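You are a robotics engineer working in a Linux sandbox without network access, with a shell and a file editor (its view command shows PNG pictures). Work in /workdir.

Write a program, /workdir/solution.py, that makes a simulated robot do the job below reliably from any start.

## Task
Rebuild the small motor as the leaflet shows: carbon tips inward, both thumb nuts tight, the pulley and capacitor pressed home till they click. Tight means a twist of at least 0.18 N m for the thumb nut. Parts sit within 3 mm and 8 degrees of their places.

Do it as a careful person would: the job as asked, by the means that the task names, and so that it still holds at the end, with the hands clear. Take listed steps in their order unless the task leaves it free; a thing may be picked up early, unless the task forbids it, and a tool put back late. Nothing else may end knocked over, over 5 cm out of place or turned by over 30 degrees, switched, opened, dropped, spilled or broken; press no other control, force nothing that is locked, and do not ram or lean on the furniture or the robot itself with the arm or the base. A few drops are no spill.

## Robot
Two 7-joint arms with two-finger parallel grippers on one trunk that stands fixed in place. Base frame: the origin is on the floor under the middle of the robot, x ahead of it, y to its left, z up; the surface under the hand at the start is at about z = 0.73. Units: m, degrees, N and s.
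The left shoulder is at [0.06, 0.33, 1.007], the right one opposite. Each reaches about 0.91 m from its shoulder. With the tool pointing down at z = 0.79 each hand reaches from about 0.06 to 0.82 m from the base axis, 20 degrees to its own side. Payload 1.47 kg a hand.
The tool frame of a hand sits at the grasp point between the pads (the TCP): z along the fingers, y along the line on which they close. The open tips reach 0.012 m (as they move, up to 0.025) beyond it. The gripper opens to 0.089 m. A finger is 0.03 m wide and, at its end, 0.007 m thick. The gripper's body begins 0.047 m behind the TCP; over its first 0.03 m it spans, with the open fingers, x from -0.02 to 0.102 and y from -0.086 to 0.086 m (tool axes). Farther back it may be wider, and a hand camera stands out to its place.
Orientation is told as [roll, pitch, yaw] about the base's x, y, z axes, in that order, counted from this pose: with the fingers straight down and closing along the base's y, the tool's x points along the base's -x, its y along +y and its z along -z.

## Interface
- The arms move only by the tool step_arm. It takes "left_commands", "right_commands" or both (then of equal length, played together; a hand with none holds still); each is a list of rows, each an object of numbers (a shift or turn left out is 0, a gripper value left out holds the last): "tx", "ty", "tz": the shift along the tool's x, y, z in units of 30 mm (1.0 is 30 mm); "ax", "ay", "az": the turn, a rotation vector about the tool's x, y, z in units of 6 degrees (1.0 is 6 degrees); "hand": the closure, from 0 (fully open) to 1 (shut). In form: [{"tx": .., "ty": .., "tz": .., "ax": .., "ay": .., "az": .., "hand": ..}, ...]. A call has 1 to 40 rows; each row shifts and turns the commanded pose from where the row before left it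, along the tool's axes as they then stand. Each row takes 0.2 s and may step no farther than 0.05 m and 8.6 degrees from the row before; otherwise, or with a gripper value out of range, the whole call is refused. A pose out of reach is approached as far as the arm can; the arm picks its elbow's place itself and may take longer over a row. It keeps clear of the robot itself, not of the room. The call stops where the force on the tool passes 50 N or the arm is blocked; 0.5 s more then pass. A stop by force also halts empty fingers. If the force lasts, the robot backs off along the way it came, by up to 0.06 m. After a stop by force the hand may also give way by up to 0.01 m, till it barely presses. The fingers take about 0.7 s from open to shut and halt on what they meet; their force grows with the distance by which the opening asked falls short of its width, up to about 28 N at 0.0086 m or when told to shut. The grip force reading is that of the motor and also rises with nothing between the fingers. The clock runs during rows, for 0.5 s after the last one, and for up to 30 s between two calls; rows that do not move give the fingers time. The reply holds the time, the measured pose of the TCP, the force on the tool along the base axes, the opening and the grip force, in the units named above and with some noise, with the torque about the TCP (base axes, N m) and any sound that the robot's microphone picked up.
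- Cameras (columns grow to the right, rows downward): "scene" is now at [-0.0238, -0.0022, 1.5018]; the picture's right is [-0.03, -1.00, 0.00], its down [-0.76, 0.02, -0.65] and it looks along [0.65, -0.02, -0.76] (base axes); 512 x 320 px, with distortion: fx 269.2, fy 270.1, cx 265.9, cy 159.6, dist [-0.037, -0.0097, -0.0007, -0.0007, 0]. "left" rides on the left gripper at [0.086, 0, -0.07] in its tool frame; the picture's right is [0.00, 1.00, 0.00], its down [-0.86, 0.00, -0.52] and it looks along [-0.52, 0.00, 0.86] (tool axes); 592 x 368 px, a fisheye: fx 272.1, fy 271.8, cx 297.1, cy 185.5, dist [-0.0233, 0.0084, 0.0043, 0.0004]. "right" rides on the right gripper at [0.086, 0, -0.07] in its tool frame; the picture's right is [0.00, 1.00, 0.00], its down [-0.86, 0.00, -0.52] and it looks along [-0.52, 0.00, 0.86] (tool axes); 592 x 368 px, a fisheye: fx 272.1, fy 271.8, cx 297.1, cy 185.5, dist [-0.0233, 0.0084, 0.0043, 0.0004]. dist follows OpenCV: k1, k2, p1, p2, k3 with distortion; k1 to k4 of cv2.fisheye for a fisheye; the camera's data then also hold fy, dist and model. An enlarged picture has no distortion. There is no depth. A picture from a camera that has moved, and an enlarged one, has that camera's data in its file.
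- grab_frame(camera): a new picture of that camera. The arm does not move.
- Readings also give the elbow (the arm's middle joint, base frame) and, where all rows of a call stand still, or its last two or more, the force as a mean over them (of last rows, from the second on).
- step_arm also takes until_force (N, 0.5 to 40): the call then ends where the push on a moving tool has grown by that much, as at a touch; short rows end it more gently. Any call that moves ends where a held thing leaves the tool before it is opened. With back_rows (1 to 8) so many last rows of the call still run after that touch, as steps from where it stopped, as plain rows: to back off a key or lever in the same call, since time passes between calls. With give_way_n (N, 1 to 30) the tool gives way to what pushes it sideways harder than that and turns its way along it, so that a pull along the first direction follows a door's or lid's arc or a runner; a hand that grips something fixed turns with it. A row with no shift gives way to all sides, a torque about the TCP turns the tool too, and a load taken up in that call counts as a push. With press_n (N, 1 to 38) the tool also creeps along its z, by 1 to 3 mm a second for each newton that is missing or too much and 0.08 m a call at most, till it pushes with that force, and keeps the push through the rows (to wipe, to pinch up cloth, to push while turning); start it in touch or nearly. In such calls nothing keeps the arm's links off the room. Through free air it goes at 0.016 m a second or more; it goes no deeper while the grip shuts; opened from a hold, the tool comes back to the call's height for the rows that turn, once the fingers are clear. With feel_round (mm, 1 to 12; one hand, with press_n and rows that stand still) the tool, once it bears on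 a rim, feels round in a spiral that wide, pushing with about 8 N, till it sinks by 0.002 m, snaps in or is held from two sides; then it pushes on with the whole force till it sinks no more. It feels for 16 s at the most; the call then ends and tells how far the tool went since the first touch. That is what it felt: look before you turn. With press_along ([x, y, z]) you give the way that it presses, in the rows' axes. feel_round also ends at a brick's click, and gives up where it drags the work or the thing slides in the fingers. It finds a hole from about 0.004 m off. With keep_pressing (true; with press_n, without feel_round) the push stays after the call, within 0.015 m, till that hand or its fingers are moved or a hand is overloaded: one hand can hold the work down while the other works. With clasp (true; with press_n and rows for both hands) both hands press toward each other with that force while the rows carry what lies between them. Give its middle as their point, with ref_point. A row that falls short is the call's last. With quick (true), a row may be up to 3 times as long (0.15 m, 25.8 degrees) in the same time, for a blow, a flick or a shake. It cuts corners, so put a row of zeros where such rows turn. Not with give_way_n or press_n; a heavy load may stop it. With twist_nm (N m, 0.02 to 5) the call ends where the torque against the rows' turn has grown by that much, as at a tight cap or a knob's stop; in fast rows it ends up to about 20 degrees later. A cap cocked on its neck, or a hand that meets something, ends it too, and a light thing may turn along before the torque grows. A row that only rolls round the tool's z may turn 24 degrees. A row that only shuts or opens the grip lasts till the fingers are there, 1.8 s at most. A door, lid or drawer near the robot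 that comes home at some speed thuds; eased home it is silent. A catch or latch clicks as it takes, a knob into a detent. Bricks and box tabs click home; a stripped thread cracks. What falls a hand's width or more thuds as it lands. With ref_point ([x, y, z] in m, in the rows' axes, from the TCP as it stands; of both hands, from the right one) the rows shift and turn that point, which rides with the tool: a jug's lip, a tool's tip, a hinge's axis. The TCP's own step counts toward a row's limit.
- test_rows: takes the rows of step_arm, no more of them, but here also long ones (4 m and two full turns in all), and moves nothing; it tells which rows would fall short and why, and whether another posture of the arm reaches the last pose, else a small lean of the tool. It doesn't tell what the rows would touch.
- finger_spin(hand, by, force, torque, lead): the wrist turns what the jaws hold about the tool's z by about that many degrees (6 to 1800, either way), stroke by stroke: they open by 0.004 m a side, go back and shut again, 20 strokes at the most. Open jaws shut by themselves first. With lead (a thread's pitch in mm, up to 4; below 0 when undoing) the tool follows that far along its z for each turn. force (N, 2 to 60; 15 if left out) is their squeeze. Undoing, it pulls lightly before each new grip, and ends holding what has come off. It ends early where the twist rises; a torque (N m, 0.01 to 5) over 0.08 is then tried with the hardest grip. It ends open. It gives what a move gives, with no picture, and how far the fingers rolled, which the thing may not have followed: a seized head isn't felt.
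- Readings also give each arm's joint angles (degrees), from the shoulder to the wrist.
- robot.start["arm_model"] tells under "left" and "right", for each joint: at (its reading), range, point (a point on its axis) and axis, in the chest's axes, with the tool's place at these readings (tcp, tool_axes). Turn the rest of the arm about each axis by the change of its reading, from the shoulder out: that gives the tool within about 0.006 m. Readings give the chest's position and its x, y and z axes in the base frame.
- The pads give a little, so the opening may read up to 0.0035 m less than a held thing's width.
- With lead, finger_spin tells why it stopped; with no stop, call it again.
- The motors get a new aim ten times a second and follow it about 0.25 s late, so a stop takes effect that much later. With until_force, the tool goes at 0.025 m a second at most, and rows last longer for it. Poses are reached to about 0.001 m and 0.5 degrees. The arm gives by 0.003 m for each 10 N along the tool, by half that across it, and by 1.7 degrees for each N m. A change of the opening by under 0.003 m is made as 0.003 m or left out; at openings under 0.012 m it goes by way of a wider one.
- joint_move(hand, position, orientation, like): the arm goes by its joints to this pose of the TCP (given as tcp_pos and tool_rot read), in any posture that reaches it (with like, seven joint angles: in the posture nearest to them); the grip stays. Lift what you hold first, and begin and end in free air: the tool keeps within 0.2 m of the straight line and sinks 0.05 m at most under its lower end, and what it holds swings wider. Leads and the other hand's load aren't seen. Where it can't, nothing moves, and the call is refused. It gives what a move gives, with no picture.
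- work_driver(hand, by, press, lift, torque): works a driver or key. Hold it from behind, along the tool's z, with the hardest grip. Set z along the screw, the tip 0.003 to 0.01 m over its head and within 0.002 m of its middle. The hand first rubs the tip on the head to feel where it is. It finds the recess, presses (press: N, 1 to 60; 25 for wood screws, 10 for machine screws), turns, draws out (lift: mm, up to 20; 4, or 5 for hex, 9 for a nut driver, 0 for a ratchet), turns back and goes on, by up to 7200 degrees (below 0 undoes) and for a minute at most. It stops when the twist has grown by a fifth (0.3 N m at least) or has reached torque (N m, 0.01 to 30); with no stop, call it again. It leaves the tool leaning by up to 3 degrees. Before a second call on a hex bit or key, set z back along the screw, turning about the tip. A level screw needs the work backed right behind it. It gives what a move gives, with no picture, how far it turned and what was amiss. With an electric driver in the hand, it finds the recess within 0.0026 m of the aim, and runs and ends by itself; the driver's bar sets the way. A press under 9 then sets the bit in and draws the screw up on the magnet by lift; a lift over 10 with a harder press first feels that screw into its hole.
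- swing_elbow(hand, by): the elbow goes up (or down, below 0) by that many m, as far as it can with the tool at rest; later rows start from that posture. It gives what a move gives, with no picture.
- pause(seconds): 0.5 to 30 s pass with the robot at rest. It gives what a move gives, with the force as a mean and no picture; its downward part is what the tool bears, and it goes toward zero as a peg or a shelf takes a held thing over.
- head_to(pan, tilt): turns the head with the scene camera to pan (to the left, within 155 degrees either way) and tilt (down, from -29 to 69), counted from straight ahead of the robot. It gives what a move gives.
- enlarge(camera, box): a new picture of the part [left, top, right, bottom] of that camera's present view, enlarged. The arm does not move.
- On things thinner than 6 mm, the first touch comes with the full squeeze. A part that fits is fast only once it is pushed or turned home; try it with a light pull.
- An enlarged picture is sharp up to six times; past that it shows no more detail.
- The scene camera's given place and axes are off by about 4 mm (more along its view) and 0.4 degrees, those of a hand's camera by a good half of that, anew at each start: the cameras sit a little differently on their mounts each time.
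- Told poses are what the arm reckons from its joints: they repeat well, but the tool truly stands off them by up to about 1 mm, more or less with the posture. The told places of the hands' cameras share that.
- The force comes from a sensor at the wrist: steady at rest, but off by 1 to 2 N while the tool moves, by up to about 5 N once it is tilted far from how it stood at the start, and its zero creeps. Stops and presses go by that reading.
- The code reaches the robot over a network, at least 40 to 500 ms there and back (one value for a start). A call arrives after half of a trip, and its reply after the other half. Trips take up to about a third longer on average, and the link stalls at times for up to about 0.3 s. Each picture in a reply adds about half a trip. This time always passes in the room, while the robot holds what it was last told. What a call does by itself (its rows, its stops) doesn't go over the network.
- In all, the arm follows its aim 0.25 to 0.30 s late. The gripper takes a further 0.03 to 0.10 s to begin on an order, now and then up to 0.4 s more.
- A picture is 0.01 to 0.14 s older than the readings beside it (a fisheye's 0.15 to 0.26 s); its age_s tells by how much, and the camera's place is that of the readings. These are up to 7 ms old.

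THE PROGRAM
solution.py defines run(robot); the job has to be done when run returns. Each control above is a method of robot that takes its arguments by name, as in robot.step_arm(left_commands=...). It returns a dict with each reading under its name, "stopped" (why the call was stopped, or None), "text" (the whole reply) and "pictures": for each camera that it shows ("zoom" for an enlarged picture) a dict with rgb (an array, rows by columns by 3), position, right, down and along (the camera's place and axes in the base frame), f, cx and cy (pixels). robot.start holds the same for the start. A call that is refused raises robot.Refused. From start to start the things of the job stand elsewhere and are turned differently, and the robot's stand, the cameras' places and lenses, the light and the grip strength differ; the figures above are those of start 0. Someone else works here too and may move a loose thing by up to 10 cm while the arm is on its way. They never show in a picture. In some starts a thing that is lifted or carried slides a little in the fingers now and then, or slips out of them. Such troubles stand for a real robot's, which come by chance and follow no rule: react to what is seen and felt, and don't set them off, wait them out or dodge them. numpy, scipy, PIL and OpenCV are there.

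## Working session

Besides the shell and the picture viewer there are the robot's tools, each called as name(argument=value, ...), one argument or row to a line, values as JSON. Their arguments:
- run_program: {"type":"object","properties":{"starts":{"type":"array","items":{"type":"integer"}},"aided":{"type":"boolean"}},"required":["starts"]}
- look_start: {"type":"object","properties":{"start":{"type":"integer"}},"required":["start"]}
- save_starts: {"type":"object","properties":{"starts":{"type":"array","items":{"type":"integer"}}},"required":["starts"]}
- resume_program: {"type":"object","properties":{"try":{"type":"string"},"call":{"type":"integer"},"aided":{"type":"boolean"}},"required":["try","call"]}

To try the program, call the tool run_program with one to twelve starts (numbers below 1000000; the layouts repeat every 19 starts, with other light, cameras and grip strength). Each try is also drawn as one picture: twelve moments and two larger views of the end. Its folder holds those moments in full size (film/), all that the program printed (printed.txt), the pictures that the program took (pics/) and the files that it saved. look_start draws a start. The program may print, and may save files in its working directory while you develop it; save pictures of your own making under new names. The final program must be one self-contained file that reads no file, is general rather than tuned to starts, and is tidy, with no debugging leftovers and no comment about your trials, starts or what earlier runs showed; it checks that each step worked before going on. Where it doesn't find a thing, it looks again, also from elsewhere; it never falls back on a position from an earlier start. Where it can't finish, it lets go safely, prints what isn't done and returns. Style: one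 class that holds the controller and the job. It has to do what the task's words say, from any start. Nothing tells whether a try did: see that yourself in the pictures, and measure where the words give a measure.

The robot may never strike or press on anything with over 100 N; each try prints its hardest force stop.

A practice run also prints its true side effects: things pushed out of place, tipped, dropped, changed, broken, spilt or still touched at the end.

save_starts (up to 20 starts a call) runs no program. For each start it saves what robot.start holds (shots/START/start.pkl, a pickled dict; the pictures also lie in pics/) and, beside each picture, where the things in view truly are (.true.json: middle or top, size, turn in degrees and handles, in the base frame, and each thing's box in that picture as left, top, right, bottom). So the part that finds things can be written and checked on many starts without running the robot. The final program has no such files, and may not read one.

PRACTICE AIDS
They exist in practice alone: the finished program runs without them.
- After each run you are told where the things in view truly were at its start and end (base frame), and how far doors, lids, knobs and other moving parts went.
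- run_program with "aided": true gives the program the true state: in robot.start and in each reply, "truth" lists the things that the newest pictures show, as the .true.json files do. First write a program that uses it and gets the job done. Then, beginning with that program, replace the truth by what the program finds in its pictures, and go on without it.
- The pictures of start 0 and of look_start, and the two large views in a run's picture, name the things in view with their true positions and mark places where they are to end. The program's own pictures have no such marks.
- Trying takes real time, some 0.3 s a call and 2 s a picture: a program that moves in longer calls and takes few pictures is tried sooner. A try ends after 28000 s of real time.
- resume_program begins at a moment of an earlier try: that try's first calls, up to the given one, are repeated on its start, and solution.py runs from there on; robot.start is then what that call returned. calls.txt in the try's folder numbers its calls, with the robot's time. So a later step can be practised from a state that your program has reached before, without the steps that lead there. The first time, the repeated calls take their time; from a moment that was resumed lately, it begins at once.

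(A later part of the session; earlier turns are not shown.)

```bash
cd /workdir/dev; cat c_vision.py d_parts.py
```

```text
# ---------------------------------------------------------------- pictures

def told_pose(picture):
    axes = Rotation.from_matrix(np.c_[picture["right"], picture["down"], picture["along"]]).as_matrix()
    return pose(np.array(picture["position"]) * 1000, axes)


def read_view(picture, mount=np.eye(4)):
    """A pinhole view; mount is the correction to the camera's told place."""
    told, rgb = told_pose(picture), np.asarray(picture["rgb"], np.float32)
    return SimpleNamespace(told=told, T=told @ mount, f=picture["f"], centre=np.array([picture["cx"], picture["cy"]]),
                           rgb=rgb, tint=table_tint(rgb), cache={}, blockers=np.zeros((0, 18, 4)))


def tones(rgb):
    level = np.log(np.maximum(rgb, 0) + 6)
    return np.stack([level[..., 0] - level[..., 1], level[..., 2] - level[..., 1], level.mean(-1)], -1)


def table_tint(rgb):
    """The tone that the table has in this picture, judged by the table itself or else by a board."""
    found = tones(cv2.resize(rgb, (96, 96), interpolation=cv2.INTER_AREA)).reshape(-1, 3)
    found = found[found[:, 2] > 3.7]
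    green = found[(found[:, 0] < -0.06) & (found[:, 1] < 0.05)]
    wood = found - (0.335, -0.14, 0.47)
    wood = wood[norm(wood[:, :2] - (-0.16, -0.17)) < 0.13]
    chosen = green if len(green) > 400 else wood
    if len(chosen) < 100:
        return np.array([-0.16, -0.17, 4.55])
    return np.median(chosen[chosen[:, 2] >= np.percentile(chosen[:, 2], 20)], 0)


def cropped(view, point, half, grain):
    """The part of the view within half (mm) of the point, at grain mm a pixel."""
    pixel, depth = project(view, point)
    zoom, size = depth / (view.f * grain), 2 * int(half / grain) + 1
    shift = (size - 1) / 2 - zoom * pixel
    source = blurred(view, 0.4 / zoom) if zoom < 0.7 else view.rgb
    rgb = cv2.warpAffine(source, np.c_[np.eye(2) * zoom, shift], (size, size), flags=cv2.INTER_CUBIC, borderMode=cv2.BORDER_REPLICATE)
    return SimpleNamespace(**{**vars(view), "f": view.f * zoom, "centre": view.centre * zoom + shift, "rgb": rgb, "cache": {}})


def project(view, points):
    """Pixels and depths of points."""
    local = (np.asarray(points, float) - view.T[:3, 3]) @ view.T[:3, :3]
    depth = np.maximum(local[..., 2], 1e-3)
    return view.centre + view.f * local[..., :2] / depth[..., None], depth


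def ray(view, pixels):
    flat = (np.asarray(pixels, float) - view.centre) / view.f
    return unit(np.concatenate([flat, np.ones(flat.shape[:-1] + (1,))], -1) @ view.T[:3, :3].T)


def raw_pixel(lens, T, point):
    """Where the point shows in the unenlarged picture of a camera at T."""
    local = carry(inverse(T), point)
    angle = np.radians(angle_between(local, Z))
    spread = angle if "fish" in lens.get("model", "") else np.tan(min(angle, 1.2))
    return np.array([lens["cx"], lens["cy"]]) + lens["f"] * spread * (1 + lens["dist"][0] * spread ** 2) * unit(local[:2])


def on_level(view, pixels, z):
    rays = ray(view, pixels)
    return view.T[:3, 3] + rays * ((z - view.T[2, 3]) / np.minimum(rays[..., 2:], -1e-3))


def in_frame(view, pixels, border=2):
    height, width = view.rgb.shape[:2]
    return (pixels >= border).all(-1) & (pixels < (width - 1 - border, height - 1 - border)).all(-1)


def blurred(view, sigma):
    sigma = 0.7 * 1.5 ** max(0, round(np.log(sigma / 0.7) / np.log(1.5)))
    if sigma not in view.cache:
        view.cache[sigma] = cv2.GaussianBlur(view.rgb, (0, 0), sigma)
    return view.cache[sigma]


def sample(image, pixels):
    flat = pixels.reshape(len(pixels), -1, 2).astype(np.float32)
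    values = cv2.remap(image, flat, None, cv2.INTER_LINEAR, borderMode=cv2.BORDER_REPLICATE)
    return values.reshape(pixels.shape[:-1] + image.shape[2:])


def image_normals(view, points, tangents):
    """Unit normals of the edges in the picture, and how little each edge is foreshortened."""
    pixels, depth = project(view, points)
    along = project(view, points + 0.1 * tangents)[0] - pixels
    return unit(along[:, ::-1] * [1, -1]), norm(along) * depth / (0.1 * view.f)


def seen_edges(shape, T, view, most=1000):
    """The shape's edge points and tangents (own frame), and which of them the view should show."""
    eye = carry(inverse(T), view.T[:3, 3])
    points, tangents = (thinned(values, most) for values in outline(shape, eye))
    world = carry(T, points)
    shown = in_frame(view, project(view, world)[0]) & (image_normals(view, world, tangents @ T[:3, :3].T)[1] > 0.25)
    shown[shown] = ~hidden(points[shown], eye, shape.planes)
    shown[shown] = ~hidden(world[shown], view.T[:3, 3], view.blockers)
    return points, tangents, shown


def find_edges(view, pixels, normals, reach):
    """For each pixel, the offset along its normal to the best edge within reach, and that edge's strength (0 to 1)."""
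    step = max(0.7, reach / 7)
    offsets = step * np.arange(-int(reach / step) - 2, int(reach / step) + 3)
    along = normals[:, ::-1] * [1, -1]
    lines = pixels[:, None, None] + offsets[:, None, None] * normals[:, None, None]
    strips = sample(blurred(view, step), lines + step * np.array([-3, -1.5, 0, 1.5, 3])[:, None] * along[:, None, None])
    profile = strips.mean(2)
    slope = norm(profile[:, 2:] - profile[:, :-2])
    unevenness = norm(strips[:, 1:-1, 3:].mean(2) - strips[:, 1:-1, :2].mean(2))
    contrast = np.maximum(slope - 0.3 * unevenness, 0) / (norm(profile[:, 1:-1]) + 60)
    peak = (slope[:, 1:-1] > slope[:, :-2]) & (slope[:, 1:-1] >= slope[:, 2:])
    strength = peak * np.clip((contrast[:, 1:-1] - 0.015) / 0.06, 0, 1)
    merit = strength * contrast[:, 1:-1] ** 0.35 * np.exp(-1.5 * (offsets[2:-2] / reach) ** 2)
    best, rows = merit.argmax(1), np.arange(len(pixels))
    before, top, after = (slope[rows, best + k] for k in range(3))
    fraction = np.clip(0.5 * (after - before) / np.maximum(2 * top - before - after, 1e-6), -0.5, 0.5)
    return offsets[2:-2][best] + fraction * step, strength[rows, best]


def pixel_rates(view, world, normals, origin):
    """How far each edge pixel moves along its normal for a shift (mm) or a turn about origin (radians)."""
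    pixels, depth = project(view, world)
    flat = (pixels - view.centre) / view.f
    by_shift = (np.c_[normals, -np.sum(normals * flat, 1)] * (view.f / depth)[:, None]) @ view.T[:3, :3].T
    return np.c_[by_shift, np.cross(world - origin, by_shift)]


def belief(shift, tilt, spin=None):
    """The information of a pose known to within these spreads (mm, degrees)."""
    spreads = np.r_[np.broadcast_to(shift, 3), np.radians([tilt, tilt, tilt if spin is None else spin])]
    return np.diag(spreads ** -2.0)


def belief_about(frame, T, shift, turns):
    """The information of the pose T, given spreads along and about the axes of another frame, at that frame's origin."""
    back = frame[:3, :3].T
    rates = np.block([[back, back @ np.cross(np.eye(3), T[:3, 3] - frame[:3, 3])], [np.zeros((3, 3)), back]])
    return rates.T @ np.diag(np.r_[shift, np.radians(turns)] ** -2.0) @ rates


def fit_pose(shape, T, views, reaches=(3.0, 1.5, 0.8, 0.5), prior=None, anchor=None):
    """Pull the shape's edges onto those in the views; reaches are the search widths (mm), round by round."""
    prior = belief(10, 20) if prior is None else prior
    anchor = T if anchor is None else anchor
    information, support = prior, []
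    for reach in reaches:
        seen = [(view, *seen_edges(shape, T, view)) for view in views]
        for _ in range(3):
            rates, offsets, weights, widths, support = [], [], [], [], []
            for view, points, tangents, shown in seen:
                if shown.sum() < 8:
                    support.append(0.0)
                    continue
                world = carry(T, points[shown])
                pixels, depth = project(view, world)
                normals = image_normals(view, world, tangents[shown] @ T[:3, :3].T)[0]
                scale = view.f / np.median(depth)
                width = max(2.2, reach * scale)
                offset, strength = find_edges(view, pixels, normals, width)
                support.append(np.mean(np.minimum(2 * strength, 1) * (np.abs(offset) < max(1.1, 0.35 * scale))))
                rates.append(pixel_rates(view, world, normals, T[:3, 3]))
                offsets.append(offset)
                weights.append(strength * min(1.0, 60 / shown.sum()))
                widths.append(np.full(len(offset), width))
            if not rates:
                return SimpleNamespace(T=T, support=0.0, supports=support, information=prior)
            J, r, w, width = np.vstack(rates), *(np.concatenate(a) for a in (offsets, weights, widths))
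            step = np.zeros(6)
            for _ in range(3):
                robust = w / (1 + ((r - J @ step) / (0.3 * width)) ** 2) ** 2 / (0.25 * width) ** 2
                information = J.T @ (J * robust[:, None]) + prior
                step = np.linalg.solve(information, J.T @ (robust * r) - prior @ difference(T, anchor))
            T = nudged(T, step)
    return SimpleNamespace(T=T, support=float(np.mean(support)), supports=support, information=information)


def calibrate(sightings, priors):
    """A camera's mount correction and the poses of fixed things, from sightings (name, view, fit) and priors (pose, information)."""
    names = list(priors)
    whiteners = [np.linalg.cholesky(np.linalg.inv(np.linalg.inv(fit.information) + np.linalg.inv(belief(0.25, 0.08)))).T
                 for _, _, fit in sightings]

    def unpack(x):
        return nudged(np.eye(4), x[0]), {name: nudged(priors[name][0], step) for name, step in zip(names, x[1:])}

    def misfit(x):
        x = x.reshape(-1, 6)
        mount, poses = unpack(x)
        errors = [W @ difference(view.told @ mount @ inverse(view.T) @ fit.T, poses[name])
                  for (name, view, fit), W in zip(sightings, whiteners)]
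        errors += [np.sqrt(priors[name][1]) @ step for name, step in zip(names, x[1:])]
        return np.concatenate(errors + [np.sqrt(belief(3.5, 0.35)) @ x[0]])

    scale = np.tile([1, 1, 1, 0.003, 0.003, 0.003], len(names) + 1)
    return unpack(optimize.least_squares(misfit, 0 * scale, loss="soft_l1", x_scale=scale).x.reshape(-1, 6))
# ---------------------------------------------------------------- the things of the job
# Each part has its origin in the middle of its underside and z up, as it sits in the motor.
# The base and the boards have theirs in the middle of the upper face, x to the right and y to the back.

STUDS = ((-40, 0), (40, 0))
STUD_TOP = 124.6
TABLE = 730.0
CLIP = (56, -42)


def base_features():
    f = solid(quartered([(74.45, 52), (67, 59.5)]), -12, 0) + contour(rectangle(-65.05, -14.95, -53.9, -31.75), 0)
    f += patch(circle_points(8, (-55, -43), 6), 0, "paper") + patch(circle_points(8, (-25, -43), 6), 0, "paper")
    for z, s in itertools.product((0, -11.7), (1, -1)):
        f += line((-62, s * 59.5, z), (62, s * 59.5, z)) + line((s * 74.45, -47, z), (s * 74.45, 47, z))
    for k, (a, b) in enumerate(((1, 1), (-1, 1), (-1, -1), (1, -1))):
        f += rim(12.3, 0, (a * 62.15, b * 47.2), 90 * k, 90 * k + 90)
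    f += cylinder(15.4, 0, 6, None, CLIP) + rim(12.75, 6, CLIP) + cylinder(20.7, 0, 4, None) + rim(15.45, 4)
    for stud, post in zip(STUDS, ((0, 41), (0, -41))):
        f += cylinder(7.95, 0, 15.8, None, stud) + cylinder(4.9, 0, 15.8, None, post)
        f += solid(circle_points(3, stud, 8), 16, STUD_TOP - 0.5) + rim(3, 107, stud) + rim(1.9, STUD_TOP, stud)
        f += flanks(3, 16, 60, stud) + flanks(3, 60, 107, stud) + flanks(3, 107, STUD_TOP - 1, stud)
    return f


def board_features(side):
    """A board with its pegs and rails; side is 1 for the left one and -1 for the right one."""
    f = solid(rectangle(-130, 130, -140, 140), -9, 0, "wood") + contour(rectangle(-55, 55, -134, -118), 0)
    for s, a in itertools.product((1, -1), (-1, 0)):
        f += line((130 * a, 140 * s, 0), (130 * a + 130, 140 * s, 0)) + line((130 * s, 140 * a, 0), (130 * s, 140 * a + 140, 0))
    pegs = [(90 * side, 45, 2.5, 10), (90 * side, -10, 2.5, 10), (90 * side, -75, 7, 3), (90 * side, -75, 4.5, 12)]
    rails = [(-89, -55), (-41, -55)]
    if side < 0:
        pegs += [(-20, 87, 23, 38), (80, 87, 4.5, 11)] + [(x, -50, r, h) for x in (-20, 30) for r, h in ((5.5, 8), (2.5, 16))]
        rails = [(16, 7), (68, 7)]
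    for x, y, r, h in pegs:
        f += solid(circle_points(r, (x, y), 8), 0, h)
    for x, y in rails:
        f += solid(rectangle(x - 3, x + 3, y - 20, y + 20), 0, 8)
    return f


def leaflet_features():
    """A leaning card on its stand, with x to the back, y up and z along its width."""
    f = solid([(0, 0), (126, 270), (200, 0)], -210, 210, "paper")
    for a, b in itertools.pairwise((-210, -70, 70, 210)):
        f += line((0, 1, a), (0, 1, b)) + line((125, 269, a), (125, 269, b))
    for z, a in itertools.product((-210, 210), (0, 0.5)):
        f += line((125 * a, 269 * a, z), (125 * (a + 0.5), 269 * (a + 0.5), z))
    return f


def bearing_features():
    f = cylinder(14.9, 0.2, 8.8, "steel", lid="none")
    for z, normal in ((0.1, -1), (8.9, 1)):
        f += rim(12.7, z) + rim(7.6, z) + rim(5.3, z) + patch(circle_points(10.1), z, "red", normal)
    return f


def plate_features():
    cross = quartered([(50, 11), (22, 11), (11, 22), (11, 46)])
    f = contour(cross, 0.1) + contour(cross, 4.9) + rim(12.45, 4.9) + rim(12.45, 0.1)
    for s, stud in zip((1, -1), STUDS):
        f += solid(rectangle(s * 12, s * 50, -11, 11), 0, 5, "brown") + solid(rectangle(-11, 11, s * 12, s * 46), 0, 5, "brown")
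        f += solid([(s * 22, 11), (s * 11, 22), (s * 9, 9)], 0, 5) + solid([(s * 22, -11), (s * 11, -22), (s * 9, -9)], 0, 5)
        f += solid(rectangle(-9.3, 9.3, s * 15.2, s * 45.5), 5, 8.8, "brown") + rim(3.4, 4.9, stud) + rim(3.4, 0.1, stud)
        f += contour(rectangle(-9.34, 9.34, s * 15.16, s * 45.5), 8.8) + contour(rectangle(-7.4, 7.4, s * 16.74, s * 43.8), 8.8)
    return f


def holder_features():
    """The carbon tip points along +y."""
    f = block(rectangle(-5.85, 5.85, -11.85, 11.85), 0.2, 14.9, "brass") + block(rectangle(-3.7, 3.7, 12, 18.2), 6.8, 12.3, "black")
    return f + solid(rectangle(-5.1, 5.1, -11, -5.1), 15, 16.5, "black") + contour(rectangle(-5.1, 5.1, -11, -5.1), 16.5)


def sleeve_features():
    return cylinder(6.98, 0.4, 29.6, "black") + rim(4.5, 0) + rim(4.5, 30)


def stator_features():
    core = quartered([(48, 9), (24, 29)])
    f = solid(core, 11, 35) + contour(core, 11.2) + contour(core, 34.8) + uprights(core, 11, 35)
    for z, normal in ((11.2, -1), (34.8, 1)):
        f += rim(20, z) + sum((rim(3.4, z, stud) + patch(circle_points(6.5, stud, 8), z, "iron", normal) for stud in STUDS), [])
    for s, (z0, z1, end) in itertools.product((1, -1), ((0, 11, -0.1), (35, 46, 46.1))):
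        f += contour(rectangle(-3.2, 3.2, s * 21.2, s * 29), end)
        for k in (1, -1):
            f += solid([(0, s * 22), (0, s * 29), (k * 12, s * 26.5), (k * 19, s * 20), (k * 14, s * 15.5)], z0, z1, "copper")
    return f


def rotor_features():
    f = cylinder(5, 0.3, 8.2, None) + cylinder(7, 8.2, 19, None) + cylinder(10, 19, 35, "copper")
    f += solid(circle_points(14), 40, 50.5, "copper") + cylinder(19.4, 50.5, 75, "iron") + solid(circle_points(15), 75, 86, "copper")
    f += solid(circle_points(5, n=8), 86, 140.5, "steel") + flanks(5, 92, 116) + flanks(5, 116, 140) + rim(4.3, 141)
    return f


def fan_features():
    f = cylinder(27, 0.2, 1.4, "cream") + cylinder(9.05, 1.4, 10.6, "cream") + rim(5.25, 10.6) + rim(5.25, 0.2)
    for a in range(0, 360, 30):
        R = turn(Z, a)
        f += solid(rectangle(9, 26.8, -0.5, 0.5) @ R[:2, :2].T, 1.4, 10.3)
        f += sum((line(R @ (10, y, 10.5), R @ (26, y, 10.5)) for y in (-0.65, 0.65)), [])
    return f


def bracket_features():
    flange = quartered([(50.9, 8.9), (12, 21.95)])
    f = solid(flange, 0, 8, "grey") + contour(flange, 0.1) + contour(flange, 7.9) + cylinder(19.9, 7.9, 13, "grey") + rim(16.4, 13)
    return f + sum((rim(3.5, z, stud) for stud in STUDS for z in (0.1, 7.9)), []) + rim(11.5, 0.1)


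def washer_features():
    return cylinder(9.85, 0, 2, "steel") + rim(3.62, 0) + rim(3.62, 2)


def nut_features():
    return cylinder(7.4, 0.3, 6, "brass") + cylinder(12.8, 6, 15.7, "brass") + rim(3.45, 15.8) + rim(3.45, 0.2)


def capacitor_features():
    f = solid(circle_points(12), 1, 18, "blue") + solid(circle_points(12), 18, 29.5, "paper")
    f += solid(circle_points(12), 29.5, 38.5, "blue", "grey") + flanks(12, 1, 38.5)
    return f + sum((rim(r, z) for r, z in ((11.2, 0), (12, 1), (12, 18), (12, 29.5), (12, 38.5), (10.5, 39.8))), [])


def pulley_features():
    return cylinder(9.1, 0.2, 5.2, "black") + cylinder(15, 5.2, 20.3, "black") + rim(6, 0)


# How a part can lie at rest, and after how many degrees about the upright it looks the same again.
UPRIGHT, OVERTURNED, LYING = np.eye(3), turn(X, 180), turn(Y, 90)
ROUND = 0

SHAPES = {
    "base": build(base_features(), 6),
    "left board": build(board_features(1), 20),
    "right board": build(board_features(-1), 20),
    "leaflet": build(leaflet_features(), 25),
    "bearing": build(bearing_features(), mark="red", rests=[(UPRIGHT, ROUND)]),
    "plate": build(plate_features(), mark="brown", rests=[(UPRIGHT, 180), (OVERTURNED, 180)]),
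    "holder": build(holder_features(), 2, mark="brass",
                    rests=[(UPRIGHT, 360), (LYING, 360), (LYING.T, 360), (turn(X, 173), 360), (turn(X, 90), 360)]),
    "sleeve": build(sleeve_features(), mark="black", rests=[(UPRIGHT, ROUND), (LYING, 180)]),
    "stator": build(stator_features(), 4, mark="copper", rests=[(UPRIGHT, 180), (turn(X, 90), 180)]),
    "rotor": build(rotor_features(), 4, mark="copper", rests=[(UPRIGHT, ROUND), (LYING, 360)]),
    "fan": build(fan_features(), mark="cream", rests=[(UPRIGHT, 30), (OVERTURNED, 30)]),
    "bracket": build(bracket_features(), mark="grey", rests=[(UPRIGHT, 180), (OVERTURNED, 180)]),
    "washer": build(washer_features(), 2, mark="steel", rests=[(UPRIGHT, ROUND)]),
    "nut": build(nut_features(), mark="brass", rests=[(UPRIGHT, ROUND), (OVERTURNED, ROUND), (LYING, 360)]),
    "capacitor": build(capacitor_features(), mark="blue", rests=[(UPRIGHT, ROUND), (OVERTURNED, ROUND), (LYING, 360)]),
    "pulley": build(pulley_features(), mark="black", rests=[(UPRIGHT, ROUND), (OVERTURNED, ROUND), (LYING, 360)]),
}
```

```bash
cd /workdir/dev; cat e_find.py f_plan.py
```

```text
# ---------------------------------------------------------------- finding things

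def paint_map(view, paint):
    """For each pixel, how surely it shows this paint and not the table or a board."""
    if paint not in view.cache:
        if "tones" not in view.cache:
            view.cache["tones"] = (tones(blurred(view, 0.7)) - view.tint).astype(np.float32)
        likeness = {name: np.exp(-0.5 * np.sum(((view.cache["tones"] - COLOURS[name][0]) / COLOURS[name][1]) ** 2, -1))
                    for name in {paint, "green", "wood"}}
        view.cache[paint] = (likeness[paint] / (sum(likeness.values()) + 0.1)).astype(np.float32)
    return view.cache[paint]


def edge_field(view, sigma):
    """The direction of the edges near each pixel, as a vector at twice their angle."""
    image = blurred(view, 0.7)
    gx, gy = (cv2.Sobel(image, cv2.CV_32F, *order) / 8 / (norm(image)[..., None] + 60) for order in ((1, 0), (0, 1)))
    field = np.dstack([np.sum(gx * gx - gy * gy, 2), np.sum(2 * gx * gy, 2), np.sum(gx * gx + gy * gy, 2)])
    field = cv2.GaussianBlur(field / np.sqrt(field[..., 2:] + 1e-5), (0, 0), sigma)
    return field[..., :2] / (field[..., 2:] + 0.015)


def thinned(values, most):
    return values[np.linspace(0, len(values) - 1, most).astype(int)] if len(values) > most else values


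def seen_spots(shape, T, view):
    """Pixels and paints of the shape's surface as the view should show it, each paint weighed by its area."""
    eye = carry(inverse(T), view.T[:3, 3])
    facing = np.sum(unit(eye - shape.spots) * shape.spot_normals, 1)
    chosen = thinned(np.flatnonzero(facing > 0.2), 120)
    chosen = chosen[~hidden(shape.spots[chosen], eye, shape.planes)]
    world = carry(T, shape.spots[chosen])
    pixels, paints = project(view, world)[0], shape.paints[chosen]
    shown = in_frame(view, pixels, 0) & ~hidden(world, view.T[:3, 3], view.blockers)
    weights = facing[chosen][shown] / np.sqrt(np.bincount(paints[shown], facing[chosen][shown])[paints[shown]])
    return pixels[shown], paints[shown], weights / max(weights.sum(), 1e-6)


def colour_match(shape, T, view):
    pixels, paints, weights = seen_spots(shape, T, view)
    columns, rows = np.round(pixels).astype(int).T
    return float(sum(paint_map(view, PAINTS[k])[rows, columns] @ (weights * (paints == k)) for k in set(paints)))


def spill(shape, T, view):
    """How much the shape's telling paint goes on beyond its outline, as it wouldn't round the real thing."""
    pixels, depth = project(view, carry(T, thinned(shape.skin, 300)))
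    mask = np.zeros(view.rgb.shape[:2], np.uint8)
    cv2.fillConvexPoly(mask, cv2.convexHull(np.round(pixels).astype(np.int32)), 1)
    away = cv2.distanceTransform(1 - mask, cv2.DIST_L2, 3) * depth.mean() / view.f
    ring = np.argwhere((away > 2) & (away < 5))
    if not len(ring):
        return 0.0
    ring = thinned(ring, 150)
    shown = ~hidden(view.T[:3, 3] + ray(view, ring[:, ::-1]) * (depth.max() + 60), view.T[:3, 3], view.blockers)
    return float(np.mean(paint_map(view, shape.mark)[tuple(ring.T)] * shown))


def attitudes(shape):
    """The rotations in which the shape may rest on a level top."""
    return [turn(Z, yaw) @ R for R, period in shape.rests for yaw in np.arange(0, max(period, 1), 7.5)]


def tipped(R, yaws=(-12, 0, 12)):
    """R and the rotations near it in which a part leans on an edge, a peg or another part."""
    return [R] + [turn(turn(Z, way) @ X, tilt) @ turn(Z, yaw) @ R for tilt in (13, 28) for way in range(0, 360, 45) for yaw in yaws]


def grain_for(shape):
    return float(max(np.clip(shape.radius / 22, 0.7, 1.8), shape.radius / 45))


def match_templates(shape, view, point, level, spread, rotations, keep=3):
    """The poses within spread of the point, resting at this level, whose outlines and colours suit the view best."""
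    grain = grain_for(shape)
    crop = cropped(view, point, 1.25 * shape.radius + spread + 4, grain)
    size, reach = len(crop.rgb), int(spread / grain)
    field = edge_field(crop, 1.1).reshape(-1, 2)
    field = field[:, 0] + 1j * field[:, 1]
    steps = np.array(list(itertools.product(range(-reach, reach + 1), repeat=2)))
    steps = steps[norm(steps) <= reach + 0.5]
    index = lambda pixels: np.clip(np.round(pixels).astype(int) @ (1, size) + (steps @ (1, size))[:, None], 0, size * size - 1)
    middle, found = np.full(2, (size - 1) / 2), []
    for R in rotations:
        height = level - np.min((shape.skin - shape.middle) @ R[2])
        T = pose(on_level(crop, middle, height) - R @ shape.middle, R)
        points, tangents, shown = seen_edges(shape, T, crop, 260)
        if shown.sum() < 10:
            continue
        world = carry(T, points[shown])
        normals = image_normals(crop, world, tangents[shown] @ R.T)[0] @ (1, 1j)
        scores = (field[index(project(crop, world)[0])] @ np.conj(normals ** 2).astype(np.complex64)).real / (len(world) + 8)
        pixels, paints, weights = seen_spots(shape, T, crop)
        for k in set(paints):
            scores += 0.6 * paint_map(crop, PAINTS[k]).ravel()[index(pixels[paints == k])] @ weights[paints == k]
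        best = scores.argmax()
        found.append((scores[best], pose(on_level(crop, middle + steps[best], height) - R @ shape.middle, R)))
    chosen = []
    for _, T in sorted(found, key=lambda entry: -entry[0]):
        if len(chosen) < keep and all(norm(difference(T, other)[3:]) > 0.3 for other in chosen):
            chosen.append(T)
    return chosen


def blobs(shape, view, level):
    """Where the shape's telling paint stands out in the view: points at this level, the strongest first."""
    scale = view.f / norm(on_level(view, view.centre, level) - view.T[:3, 3])
    paint = paint_map(view, shape.mark)
    sigma = max(1.0, 0.4 * min(shape.radius, 35) * scale)
    gathered = cv2.GaussianBlur(paint, (0, 0), sigma) - cv2.GaussianBlur(paint, (0, 0), 2.5 * sigma)
    rows, columns = np.nonzero((gathered == ndimage.maximum_filter(gathered, int(3 * sigma) | 1)) & (gathered > 0.08))
    return on_level(view, np.c_[columns, rows][np.argsort(-gathered[rows, columns])], level)


def judge(shape, T, view):
    """How well the view bears out this pose: about 1 for a clear match, under 0.7 for none."""
    crop = cropped(view, carry(T, shape.middle), 1.25 * shape.radius + 6, 0.7 * grain_for(shape))
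    points, tangents, shown = seen_edges(shape, T, crop)
    world = carry(T, points[shown])
    inside = in_frame(view, project(view, world)[0])
    if inside.sum() < 10:
        return 0.0
    normals = image_normals(crop, world, tangents[shown] @ T[:3, :3].T)[0] @ (1, 1j)
    field = sample(edge_field(crop, 0.9), project(crop, world)[0][:, None])[:, 0] @ (1, 1j)
    edges = np.sum((field * np.conj(normals ** 2)).real * inside) / (len(world) + 8)
    return float(edges + 0.6 * colour_match(shape, T, crop) - (0.6 * spill(shape, T, crop) if shape.mark else 0))


def settle(shape, T, view, prior):
    """A matched template drawn onto the picture's edges, and its score."""
    grain = grain_for(shape)
    crop = cropped(view, carry(T, shape.middle), 1.25 * shape.radius + 10, 0.5 * grain)
    T = fit_pose(shape, T, [crop], (2.5 * grain, 1.5 * grain, grain), prior).T
    return judge(shape, T, view), T


def table_outline(view, level):
    """The corners of the table top, which shows as the largest field of green and wood."""
    mask = (paint_map(view, "green") + paint_map(view, "wood") > 0.6).astype(np.uint8)
    _, labels, stats, _ = cv2.connectedComponentsWithStats(cv2.morphologyEx(mask, cv2.MORPH_OPEN, np.ones((3, 3))))
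    green = np.bincount(labels.ravel(), (paint_map(view, "green") > 0.6).ravel())
    pixels = np.argwhere(np.isin(labels, 1 + np.flatnonzero(green[1:] > 0.1 * green[1:].max())))[:, ::-1]
    return cv2.boxPoints(cv2.minAreaRect(on_level(view, pixels, level)[:, :2].astype(np.float32)))


def find_fixtures(view, level):
    """The poses of the two boards, the base between them and the leaflet behind it; None where one doesn't show."""
    mask = cv2.morphologyEx((paint_map(view, "wood") > 0.5).astype(np.uint8), cv2.MORPH_OPEN, np.ones((5, 5)))
    _, _, stats, middles = cv2.connectedComponentsWithStats(mask)
    table = table_outline(view, level)
    middles = [p for p in on_level(view, middles[1 + np.argsort(-stats[1:, 4])], level) if within(table, p) > 60][:2]
    if len(middles) < 2:
        return None
    left, right = sorted(middles, key=lambda p: -p[1])
    facing = [turn(Z, yaw) for yaw in np.arange(-135, -44, 3)]
    searches = {"left board": (left, 60, facing), "right board": (right, 60, facing),
                "base": ((left + right) / 2 + 40 * Z, 130, [turn(Z, yaw) for yaw in range(0, 360, 6)]),
                "leaflet": ((left + right) / 2 + (320, 0, 130), 260, [R @ turn(Z, 90) @ turn(X, 90) for R in facing])}
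    found = {}
    for name, (point, spread, rotations) in searches.items():
        starts = match_templates(SHAPES[name], view, point, level, spread, rotations, 2)
        found[name] = max((settle(SHAPES[name], T, view, belief((15, 15, 0.5), 0.1, 5)) for T in starts), key=lambda entry: entry[0])
    return found


def within(polygon, point):
    """How far inside the polygon the point lies, seen from above."""
    return cv2.pointPolygonTest(np.asarray(polygon, np.float32), (float(point[0]), float(point[1])), True)


def find_kind(shape, view, level_at, allowed):
    """Scores and poses of all that could be this part; level_at gives the height of the ground, allowed sifts places."""
    found, tried = [], []
    lift = min(shape.middle[2], 60 if shape.radius > 60 else 35)
    for seed in blobs(shape, view, level_at(on_level(view, view.centre, TABLE)) + lift):
        if len(tried) >= 14 or not allowed(seed) or any(norm(seed - other) < 0.5 * shape.radius for other in tried):
            continue
        tried.append(seed)
        for T in match_templates(shape, view, seed, level_at(seed), 0.6 * shape.radius + 3, attitudes(shape), 2):
            score, T = settle(shape, T, view, belief((8, 8, 1), 6, 8))
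            if allowed(carry(T, shape.middle)):
                found.append((score, T))
    return found


def same_place(shape, T, other_shape, other_T, eye):
    """Whether two finds are two readings of one thing: they lie in one another, or in one line of sight."""
    middle, other = carry(T, shape.middle), carry(other_T, other_shape.middle)
    if norm(middle - other) > shape.radius + other_shape.radius + 10:
        return False
    inside = depth_in(planes_at(other_T, other_shape.planes), carry(T, thinned(shape.skin, 100))).max(1) > -0.5
    aside = norm(np.cross(unit(middle - eye), other - middle))
    return inside.mean() > 0.35 or aside < 0.55 * min(shape.radius, other_shape.radius)


def sharp_fit(shape, T, views, prior, anchor=None, reaches=(2.0, 1.2, 0.7, 0.45)):
    """A pose fitted to close views, with a score that counts colours and edges alike."""
    middle = carry(T, shape.middle)
    crops = [cropped(view, middle, 1.25 * shape.radius + 8, max(shape.radius / 170, project(view, middle)[1] / view.f)) for view in views]
    fit = fit_pose(shape, T, crops, reaches, prior, anchor)
    fit.score = 0.6 * judge(shape, fit.T, views[-1]) + 0.6 * fit.supports[-1]
    return fit


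def locate(shape, view, point, level, spread, rotations):
    """The best fit of the shape within spread of the point in a close view, starting from these rotations; or None."""
    starts = match_templates(shape, view, point, level, spread, rotations, 4)
    for T in list(starts):
        turned = any(period for R, period in shape.rests if angle_between(R[2], T[2, :3]) < 45)
        starts += match_templates(shape, view, carry(T, shape.middle), level, 5, tipped(T[:3, :3], (-12, 0, 12) if turned else (0,)), 2)
    settled = sorted((settle(shape, T, view, belief(6, 12)) for T in starts), key=lambda entry: -entry[0])
    return max((sharp_fit(shape, T, [view], belief(6, 12)) for _, T in settled[:4]), key=lambda fit: fit.score, default=None)
# ---------------------------------------------------------------- the gripper and what it must clear

WIDEST = 88.9
CAMERA = pose((86, 0, -70), np.array([[0, -0.856, -0.517], [1, 0, 0], [0, -0.517, 0.856]]))
SLACK = 4.5                 # between a pad and the part as the open fingers pass it
MARGINS = (1.5, 4, 9, 45)   # by how much the layers of a height map are widened


def fingertip(width):
    """How far the tips reach beyond the TCP at this opening."""
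    return np.sqrt(55 ** 2 - (width / 2 - 9) ** 2) - 29.9


def gripper_boxes(width):
    """Boxes (x0, x1, y0, y1, z0, z1) round the fingers, their links, the body, the camera and the wrist."""
    y, tip = width / 2, fingertip(width)
    finger = [(-16, 16, y, y + 7, tip - 40, tip), (-10, 10, y, y + 13, tip - 40, tip - 8),
              (-14, 14, y + 2, y + 19, tip - 52, tip - 38), (-8, 8, y + 8, y + 33, tip - 68, tip - 48),
              (-9, 9, y + 24, min(y + 57, 93), -76, tip - 56), (-14, 14, min(14, y + 4), max(26, y + 17), -76, tip - 44)]
    body = [(-23, 29, -53, 53, -70, -46), (-30, 34, -53, 53, -95, -70), (-39, 39, -53, 53, -160, -95),
            (-58, -33, -18, 18, -122, -82), (74, 109, -15, 15, -101, -64), (30, 90, -7, 7, -128, -87), (-52, 52, -52, 52, -280, -160)]
    return np.array(finger + [(x0, x1, -y1, -y0, z0, z1) for x0, x1, y0, y1, z0, z1 in finger] + body)


@functools.cache
def gripper_points(width):
    """Points on those faces of the gripper that can look downward."""
    boxes, points = gripper_boxes(width), []
    for box in boxes:
        step = 4.5 if box[5] > 0 else 8 if box[5] > -100 else 15
        axes = [np.linspace(a, b, int((b - a) / step + 0.99) + 1) for a, b in box.reshape(3, 2)]
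        grid = np.array(list(itertools.product(*axes)))
        points.append(grid[(grid[:, 2] == box[5]) | (grid[:, 0] == box[0]) | (grid[:, 0] == box[1])])
    points = np.vstack(points)
    return points[box_depth(boxes, points) < 0.1].astype(np.float32)


def box_depth(boxes, points):
    """How deep each point lies in the boxes."""
    return np.minimum(points[:, None] - boxes[:, 0::2], boxes[:, 1::2] - points[:, None]).min(2).max(1)


def finger_planes(tool, width):
    boxes = gripper_boxes(width)[:13]
    return planes_at(tool, np.array([prism_planes(rectangle(*box[:4]), *box[4:]) for box in boxes]))


def height_map(things, middle, half, floor=TABLE, margins=MARGINS, cell=1.0):
    """The heights of the things, seen from above round the middle, in one layer for each margin."""
    size = int(2 * half / cell)
    origin = np.asarray(middle[:2]) - half
    heights = np.full((size, size), floor, np.float32)
    for thing in things:
        for planes, corners in zip(planes_at(thing.T, thing.shape.planes), thing.shape.corners):
            spread = (carry(thing.T, corners)[:, :2] - origin) / cell
            (i0, j0), (i1, j1) = (np.clip(bound, 0, size).astype(int) for bound in (spread.min(0), spread.max(0) + 1))
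            xs, ys = origin[0] + cell * (np.arange(i0, i1) + 0.5), origin[1] + cell * (np.arange(j0, j1) + 0.5)
            rising = np.where(np.abs(planes[:, 2]) < 1e-4, 1e-4, planes[:, 2])
            bounds = (planes[:, 3] - xs[:, None, None] * planes[:, 0] - ys[:, None] * planes[:, 1]) / rising
            top, bottom = bounds[..., rising > 0].min(2), bounds[..., rising < 0].max(2)
            heights[i0:i1, j0:j1] = np.maximum(heights[i0:i1, j0:j1], np.where(top > bottom, top, floor))
    layers = []
    for margin in margins:
        offsets = cell * np.arange(-int(margin / cell), int(margin / cell) + 1)
        round_off = np.hypot(offsets[:, None], offsets) <= (margin if margin < 20 else np.inf)
        layers.append(cv2.dilate(heights, round_off.astype(np.uint8)).ravel())
    return SimpleNamespace(origin=origin.astype(np.float32), size=size, cell=cell, layers=np.array(layers))


def height_at(ground, x, y, layers=0):
    i, j = (np.clip((u - start) / ground.cell, 0, ground.size - 1).astype(np.int32) for u, start in zip((x, y), ground.origin))
    return np.take(ground.layers[layers], i * ground.size + j, -1)


def sunk(ground, tools, points, layers=0):
    """How far the tool would have to rise, at each of these poses, for its points to clear the ground."""
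    depths = []
    for some in np.array_split(np.asarray(tools, np.float32), len(tools) // 100 + 1):
        x, y, z = some[:, :3, :3].transpose(1, 0, 2) @ points.T.astype(np.float32) + some[:, :3, 3].T[..., None]
        depths.append((height_at(ground, x, y, layers) - z).max(-1))
    return np.concatenate(depths, -1)


# ---------------------------------------------------------------- the arm's reach

LONGEST = 645               # from the shoulder to the wrist joint


def posture(shoulder, tools):
    """For tool poses: the wrist joint's place, its distance from the shoulder, and the roll of the last joint."""
    along = tools[..., :3, 2]
    flange = tools[..., :3, 3] - 247 * along
    outward = unit((flange - shoulder) * (1, 1, 0))
    ahead = unit(np.cross(np.cross(outward, Z), along))
    wrist = flange - 76 * ahead
    roll = np.arctan2(np.sum(np.cross(tools[..., :3, 0], ahead) * along, -1), np.sum(ahead * tools[..., :3, 0], -1))
    return wrist, norm(wrist - shoulder), np.degrees(roll)


def tool_at(shoulder, position, along, roll):
    """The tool pose with this place, direction of the fingers and roll of the last joint."""
    outward = unit((position - 247 * along - shoulder) * (1, 1, 0))
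    x = turn(along, -roll) @ unit(np.cross(np.cross(outward, Z), along))
    return pose(position, np.c_[x, np.cross(along, x), along])


def strain(shoulder, tools, rise=0.0):
    """How awkward these poses are for the arm, which must also get this much higher; infinite if out of reach."""
    wrist, stretch, roll = posture(shoulder, tools)
    stretch = np.maximum(stretch, norm(wrist + rise * Z - shoulder))
    cost = np.maximum(stretch - 590, 0) / 25 + np.maximum(300 - stretch, 0) / 25 + 0.8 * (roll / 150) ** 2
    return np.where((stretch < LONGEST) & (stretch > 220) & (np.abs(roll) < 158), cost, np.inf)


# ---------------------------------------------------------------- grasps

def grip(closing, width, low, high, cost=0.0):
    """Two opposite faces, width apart; low and high are corners of the flat or line midway between them."""
    axes = [np.linspace(a, b, int(abs(b - a) / 1.5) + 1) for a, b in zip(low, high)]
    return SimpleNamespace(closing=np.array(closing, float), width=width, cost=cost, points=np.array(list(itertools.product(*axes))))


GRIPS = {
    "bearing": [grip(Y, 30, (0, 0, 0.5), (0, 0, 8.5))],
    "plate": [grip(X, 22, (0, s * 24, 0), (0, s * 45, 5)) for s in (1, -1)]
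             + [grip(Y, 22, (s * 24, 0, 0), (s * 49, 0, 5), 1.5) for s in (1, -1)],
    "holder": [grip(X, 12, (0, -11.5, 0.5), (0, 11.5, 14.5)), grip(Y, 30.2, (-3.5, 3.1, 7), (3.5, 3.1, 12), 1.0),
               grip(Z, 16.5, (-5, -11, 8.25), (5, -5, 8.25), 1.0)],
    "sleeve": [grip(Y, 14, (0, 0, 1), (0, 0, 29))],
    "stator": [grip(Y, 58, (-23, 0, 11), (23, 0, 35)), grip(Z, 24, (30, -8, 23), (46, 8, 23), 4.0)],
    "rotor": [grip(Y, 10, (0, 0, 94), (0, 0, 140)), grip(Y, 39, (0, 0, 51), (0, 0, 75))],
    "fan": [grip(Y, 54, (0, 0, 0), (0, 0, 10))],
    "bracket": [grip(Y, 44, (-12, 0, 0), (12, 0, 8))] + [grip(turn(Z, a) @ X, 39.8, (0, 0, 8), (0, 0, 13), 1.0) for a in range(0, 180, 30)],
    "washer": [grip(Y, 20, (0, 0, 0), (0, 0, 2))],
    "nut": [grip(Y, 25.6, (0, 0, 6), (0, 0, 15.5))],
    "capacitor": [grip(Y, 24, (0, 0, 1), (0, 0, 38.5))],
    "pulley": [grip(Y, 30, (0, 0, 5.5), (0, 0, 20))],
}
# After how many degrees about its axis a part is as good as before, and the height of those that are alike both ways up.
PERIODS = {"plate": 180, "holder": 360, "stator": 180, "bracket": 180}
REVERSIBLE = {"bearing": 9, "sleeve": 30, "stator": 46, "washer": 2}


def twins(kind, T, step=15):
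    """All poses in which the part is the same as at T; of a round one, the first has its y level."""
    if kind not in PERIODS and norm(T[:2, 2]) > 0.05:
        level = unit(np.cross(Z, T[:3, 2]))
        T = pose(T[:3, 3], np.c_[np.cross(level, T[:3, 2]), level, T[:3, 2]])
    ways = [T] + ([T @ pose(REVERSIBLE[kind] * Z, turn(Y, 180))] if kind in REVERSIBLE else [])
    return np.array([way @ pose(R=turn(Z, a)) for way in ways for a in range(0, 360, PERIODS.get(kind, step))])


@functools.cache
def grasps(kind):
    """All sound ways to hold the part: the tool's pose in the part's frame, the opening, and a cost."""
    found, skin = [], thinned(SHAPES[kind].skin, 600)
    for faces in GRIPS[kind]:
        tip, boxes = fingertip(faces.width), gripper_boxes(faces.width + 1.2)[[0, 2, 6, 8, 12]]
        middle, extent = faces.points.mean(0), norm(np.ptp(faces.points, axis=0))
        first = -Z if abs(faces.closing[2]) < 0.5 else X
        leans = range(-90, 91, 15) if kind in REVERSIBLE else range(-180, 180, 15)
        for side, lean in itertools.product((1, -1) if kind in PERIODS else (1,), leans):
            along = turn(faces.closing, lean) @ first
            R = np.c_[np.cross(side * faces.closing, along), side * faces.closing, along]
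            flat = (faces.points - middle) @ R
            offsets = (0, -10, 10) if lean % 90 == 0 or kind in PERIODS else (0, -7, 7, -13, 13)
            for offset, bite in itertools.product(offsets, (3.5, 4.5, 6, 7.5, 10, 14, 20, 28)):
                x, behind = flat[:, 0] + offset, flat[:, 2].min() + bite - flat[:, 2]
                inward = np.minimum(15.5 - np.abs(x), np.minimum(behind - 1, 38 - behind))
                held = inward > 0
                if inward.max() < 2.4 or bite > np.ptp(flat[:, 2]) + 5:
                    continue
                span = norm(np.ptp(flat[held], axis=0))
                T = pose(middle + R @ (-offset, 0, flat[:, 2].min() + bite - tip), R)
                if span < min(0.3 * extent, 6) or box_depth(boxes, carry(inverse(T), skin)).max() > 0:
                    continue
                weak = 3 * max(0, 1 - inward.max() / 6) + 2.5 * max(0, 1 - span / min(extent, 22))
                found.append(SimpleNamespace(T=T, width=faces.width, cost=faces.cost + weak + 0.03 * abs(offset), centred=offset == 0))
    return found


def rate_poses(tools, width, slack, ground, own, drop=0.0):
    """Costs of tool poses for taking or leaving a part, and how far above its place the part must be let go."""
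    lean, roll = np.degrees(np.arcsin(np.clip(tools[:, 2, :2], -1, 1))).T
    cost = 0.7 * (lean / 45) ** 2 + 0.6 * np.maximum(-lean / 45, 0) + (roll / 20) ** 2
    cost[(tools[:, 2, 2] > -0.2) | (np.abs(roll) > 42)] = np.inf
    lift, live = np.zeros(len(tools)), np.isfinite(cost)
    tips = np.array([(x, y * width / 2, fingertip(width)) for x in (-16, 16) for y in (-1, 1)], np.float32)
    live[live] = sunk(ground, tools[live], tips) < drop - 0.7
    opened = gripper_points(round(width + 2 * slack))
    live[live] = sunk(own, tools[live], opened) < 0
    depths = np.maximum(*(sunk(ground, tools[live], points, slice(0, 3)) for points in (opened, gripper_points(round(width)))))
    lift[live] = np.maximum(depths[0] + 0.7, 0)
    tight = np.clip(depths[1:] - lift[live], 0, 3) / 3
    cost[live] += np.where(lift[live] <= drop, 0.3 * lift[live] + 1.6 * tight[0] + 0.5 * tight[1], np.inf)
    return np.where(live, cost, np.inf), lift


def rate_grasps(kind, T, holds, things, shoulders, drop=0.0, rise=40.0):
    """For each hand and each way to hold the part, the best tool pose with the part at T among the things."""
    shape, alike = SHAPES[kind], twins(kind, T)
    middle = carry(T, shape.middle)
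    ground = height_map(things, middle, 330)
    own = height_map([SimpleNamespace(shape=shape, T=T)], middle, shape.radius + 8, 0.0, (1.5,))
    tools = alike @ np.array([hold.T for hold in holds])[:, None]
    widths = np.array([hold.width for hold in holds])[:, None]
    strains = {}
    for name, shoulder in shoulders.items():
        x, y, z = np.moveaxis(posture(shoulder, tools)[0], -1, 0)
        strains[name] = np.where(height_at(ground, x, y, 3) < z - 60, strain(shoulder, tools, rise), np.inf)
    near = np.isfinite(np.min(list(strains.values()), 0))
    costs, (lifts, slacks) = np.full(near.shape, np.inf), np.zeros((2, *near.shape))
    tilted = 8 < angle_between(T[:3, 2], Z) % 90 < 82
    for width, slack in itertools.product(np.unique(widths), (SLACK, 10.0) if tilted else (SLACK,)):
        chosen = near & (widths == width) & np.isinf(costs)
        costs[chosen], lifts[chosen] = rate_poses(tools[chosen], width, slack, ground, own, drop)
        slacks[chosen] = slack
    totals = {name: costs + 0.05 * slacks + strains[name] for name in shoulders}
    return {name: [SimpleNamespace(cost=total[i, k], tool=tools[i, k], part=alike[k], lift=lifts[i, k], hold=holds[i], hand=name,
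                                   opening=min(holds[i].width + 2 * slacks[i, k], WIDEST))
                   for i, k in enumerate(total.argmin(1))] for name, total in totals.items()}


def pair_up(takes, leaves):
    """Costs, takings and leavings with the same hand and hold, the best first."""
    pairs = [(a.cost + b.cost + a.hold.cost, a, b) for name in takes for a, b in zip(takes[name], leaves[name])]
    return sorted((pair for pair in pairs if pair[0] < np.inf), key=lambda pair: pair[0])
```

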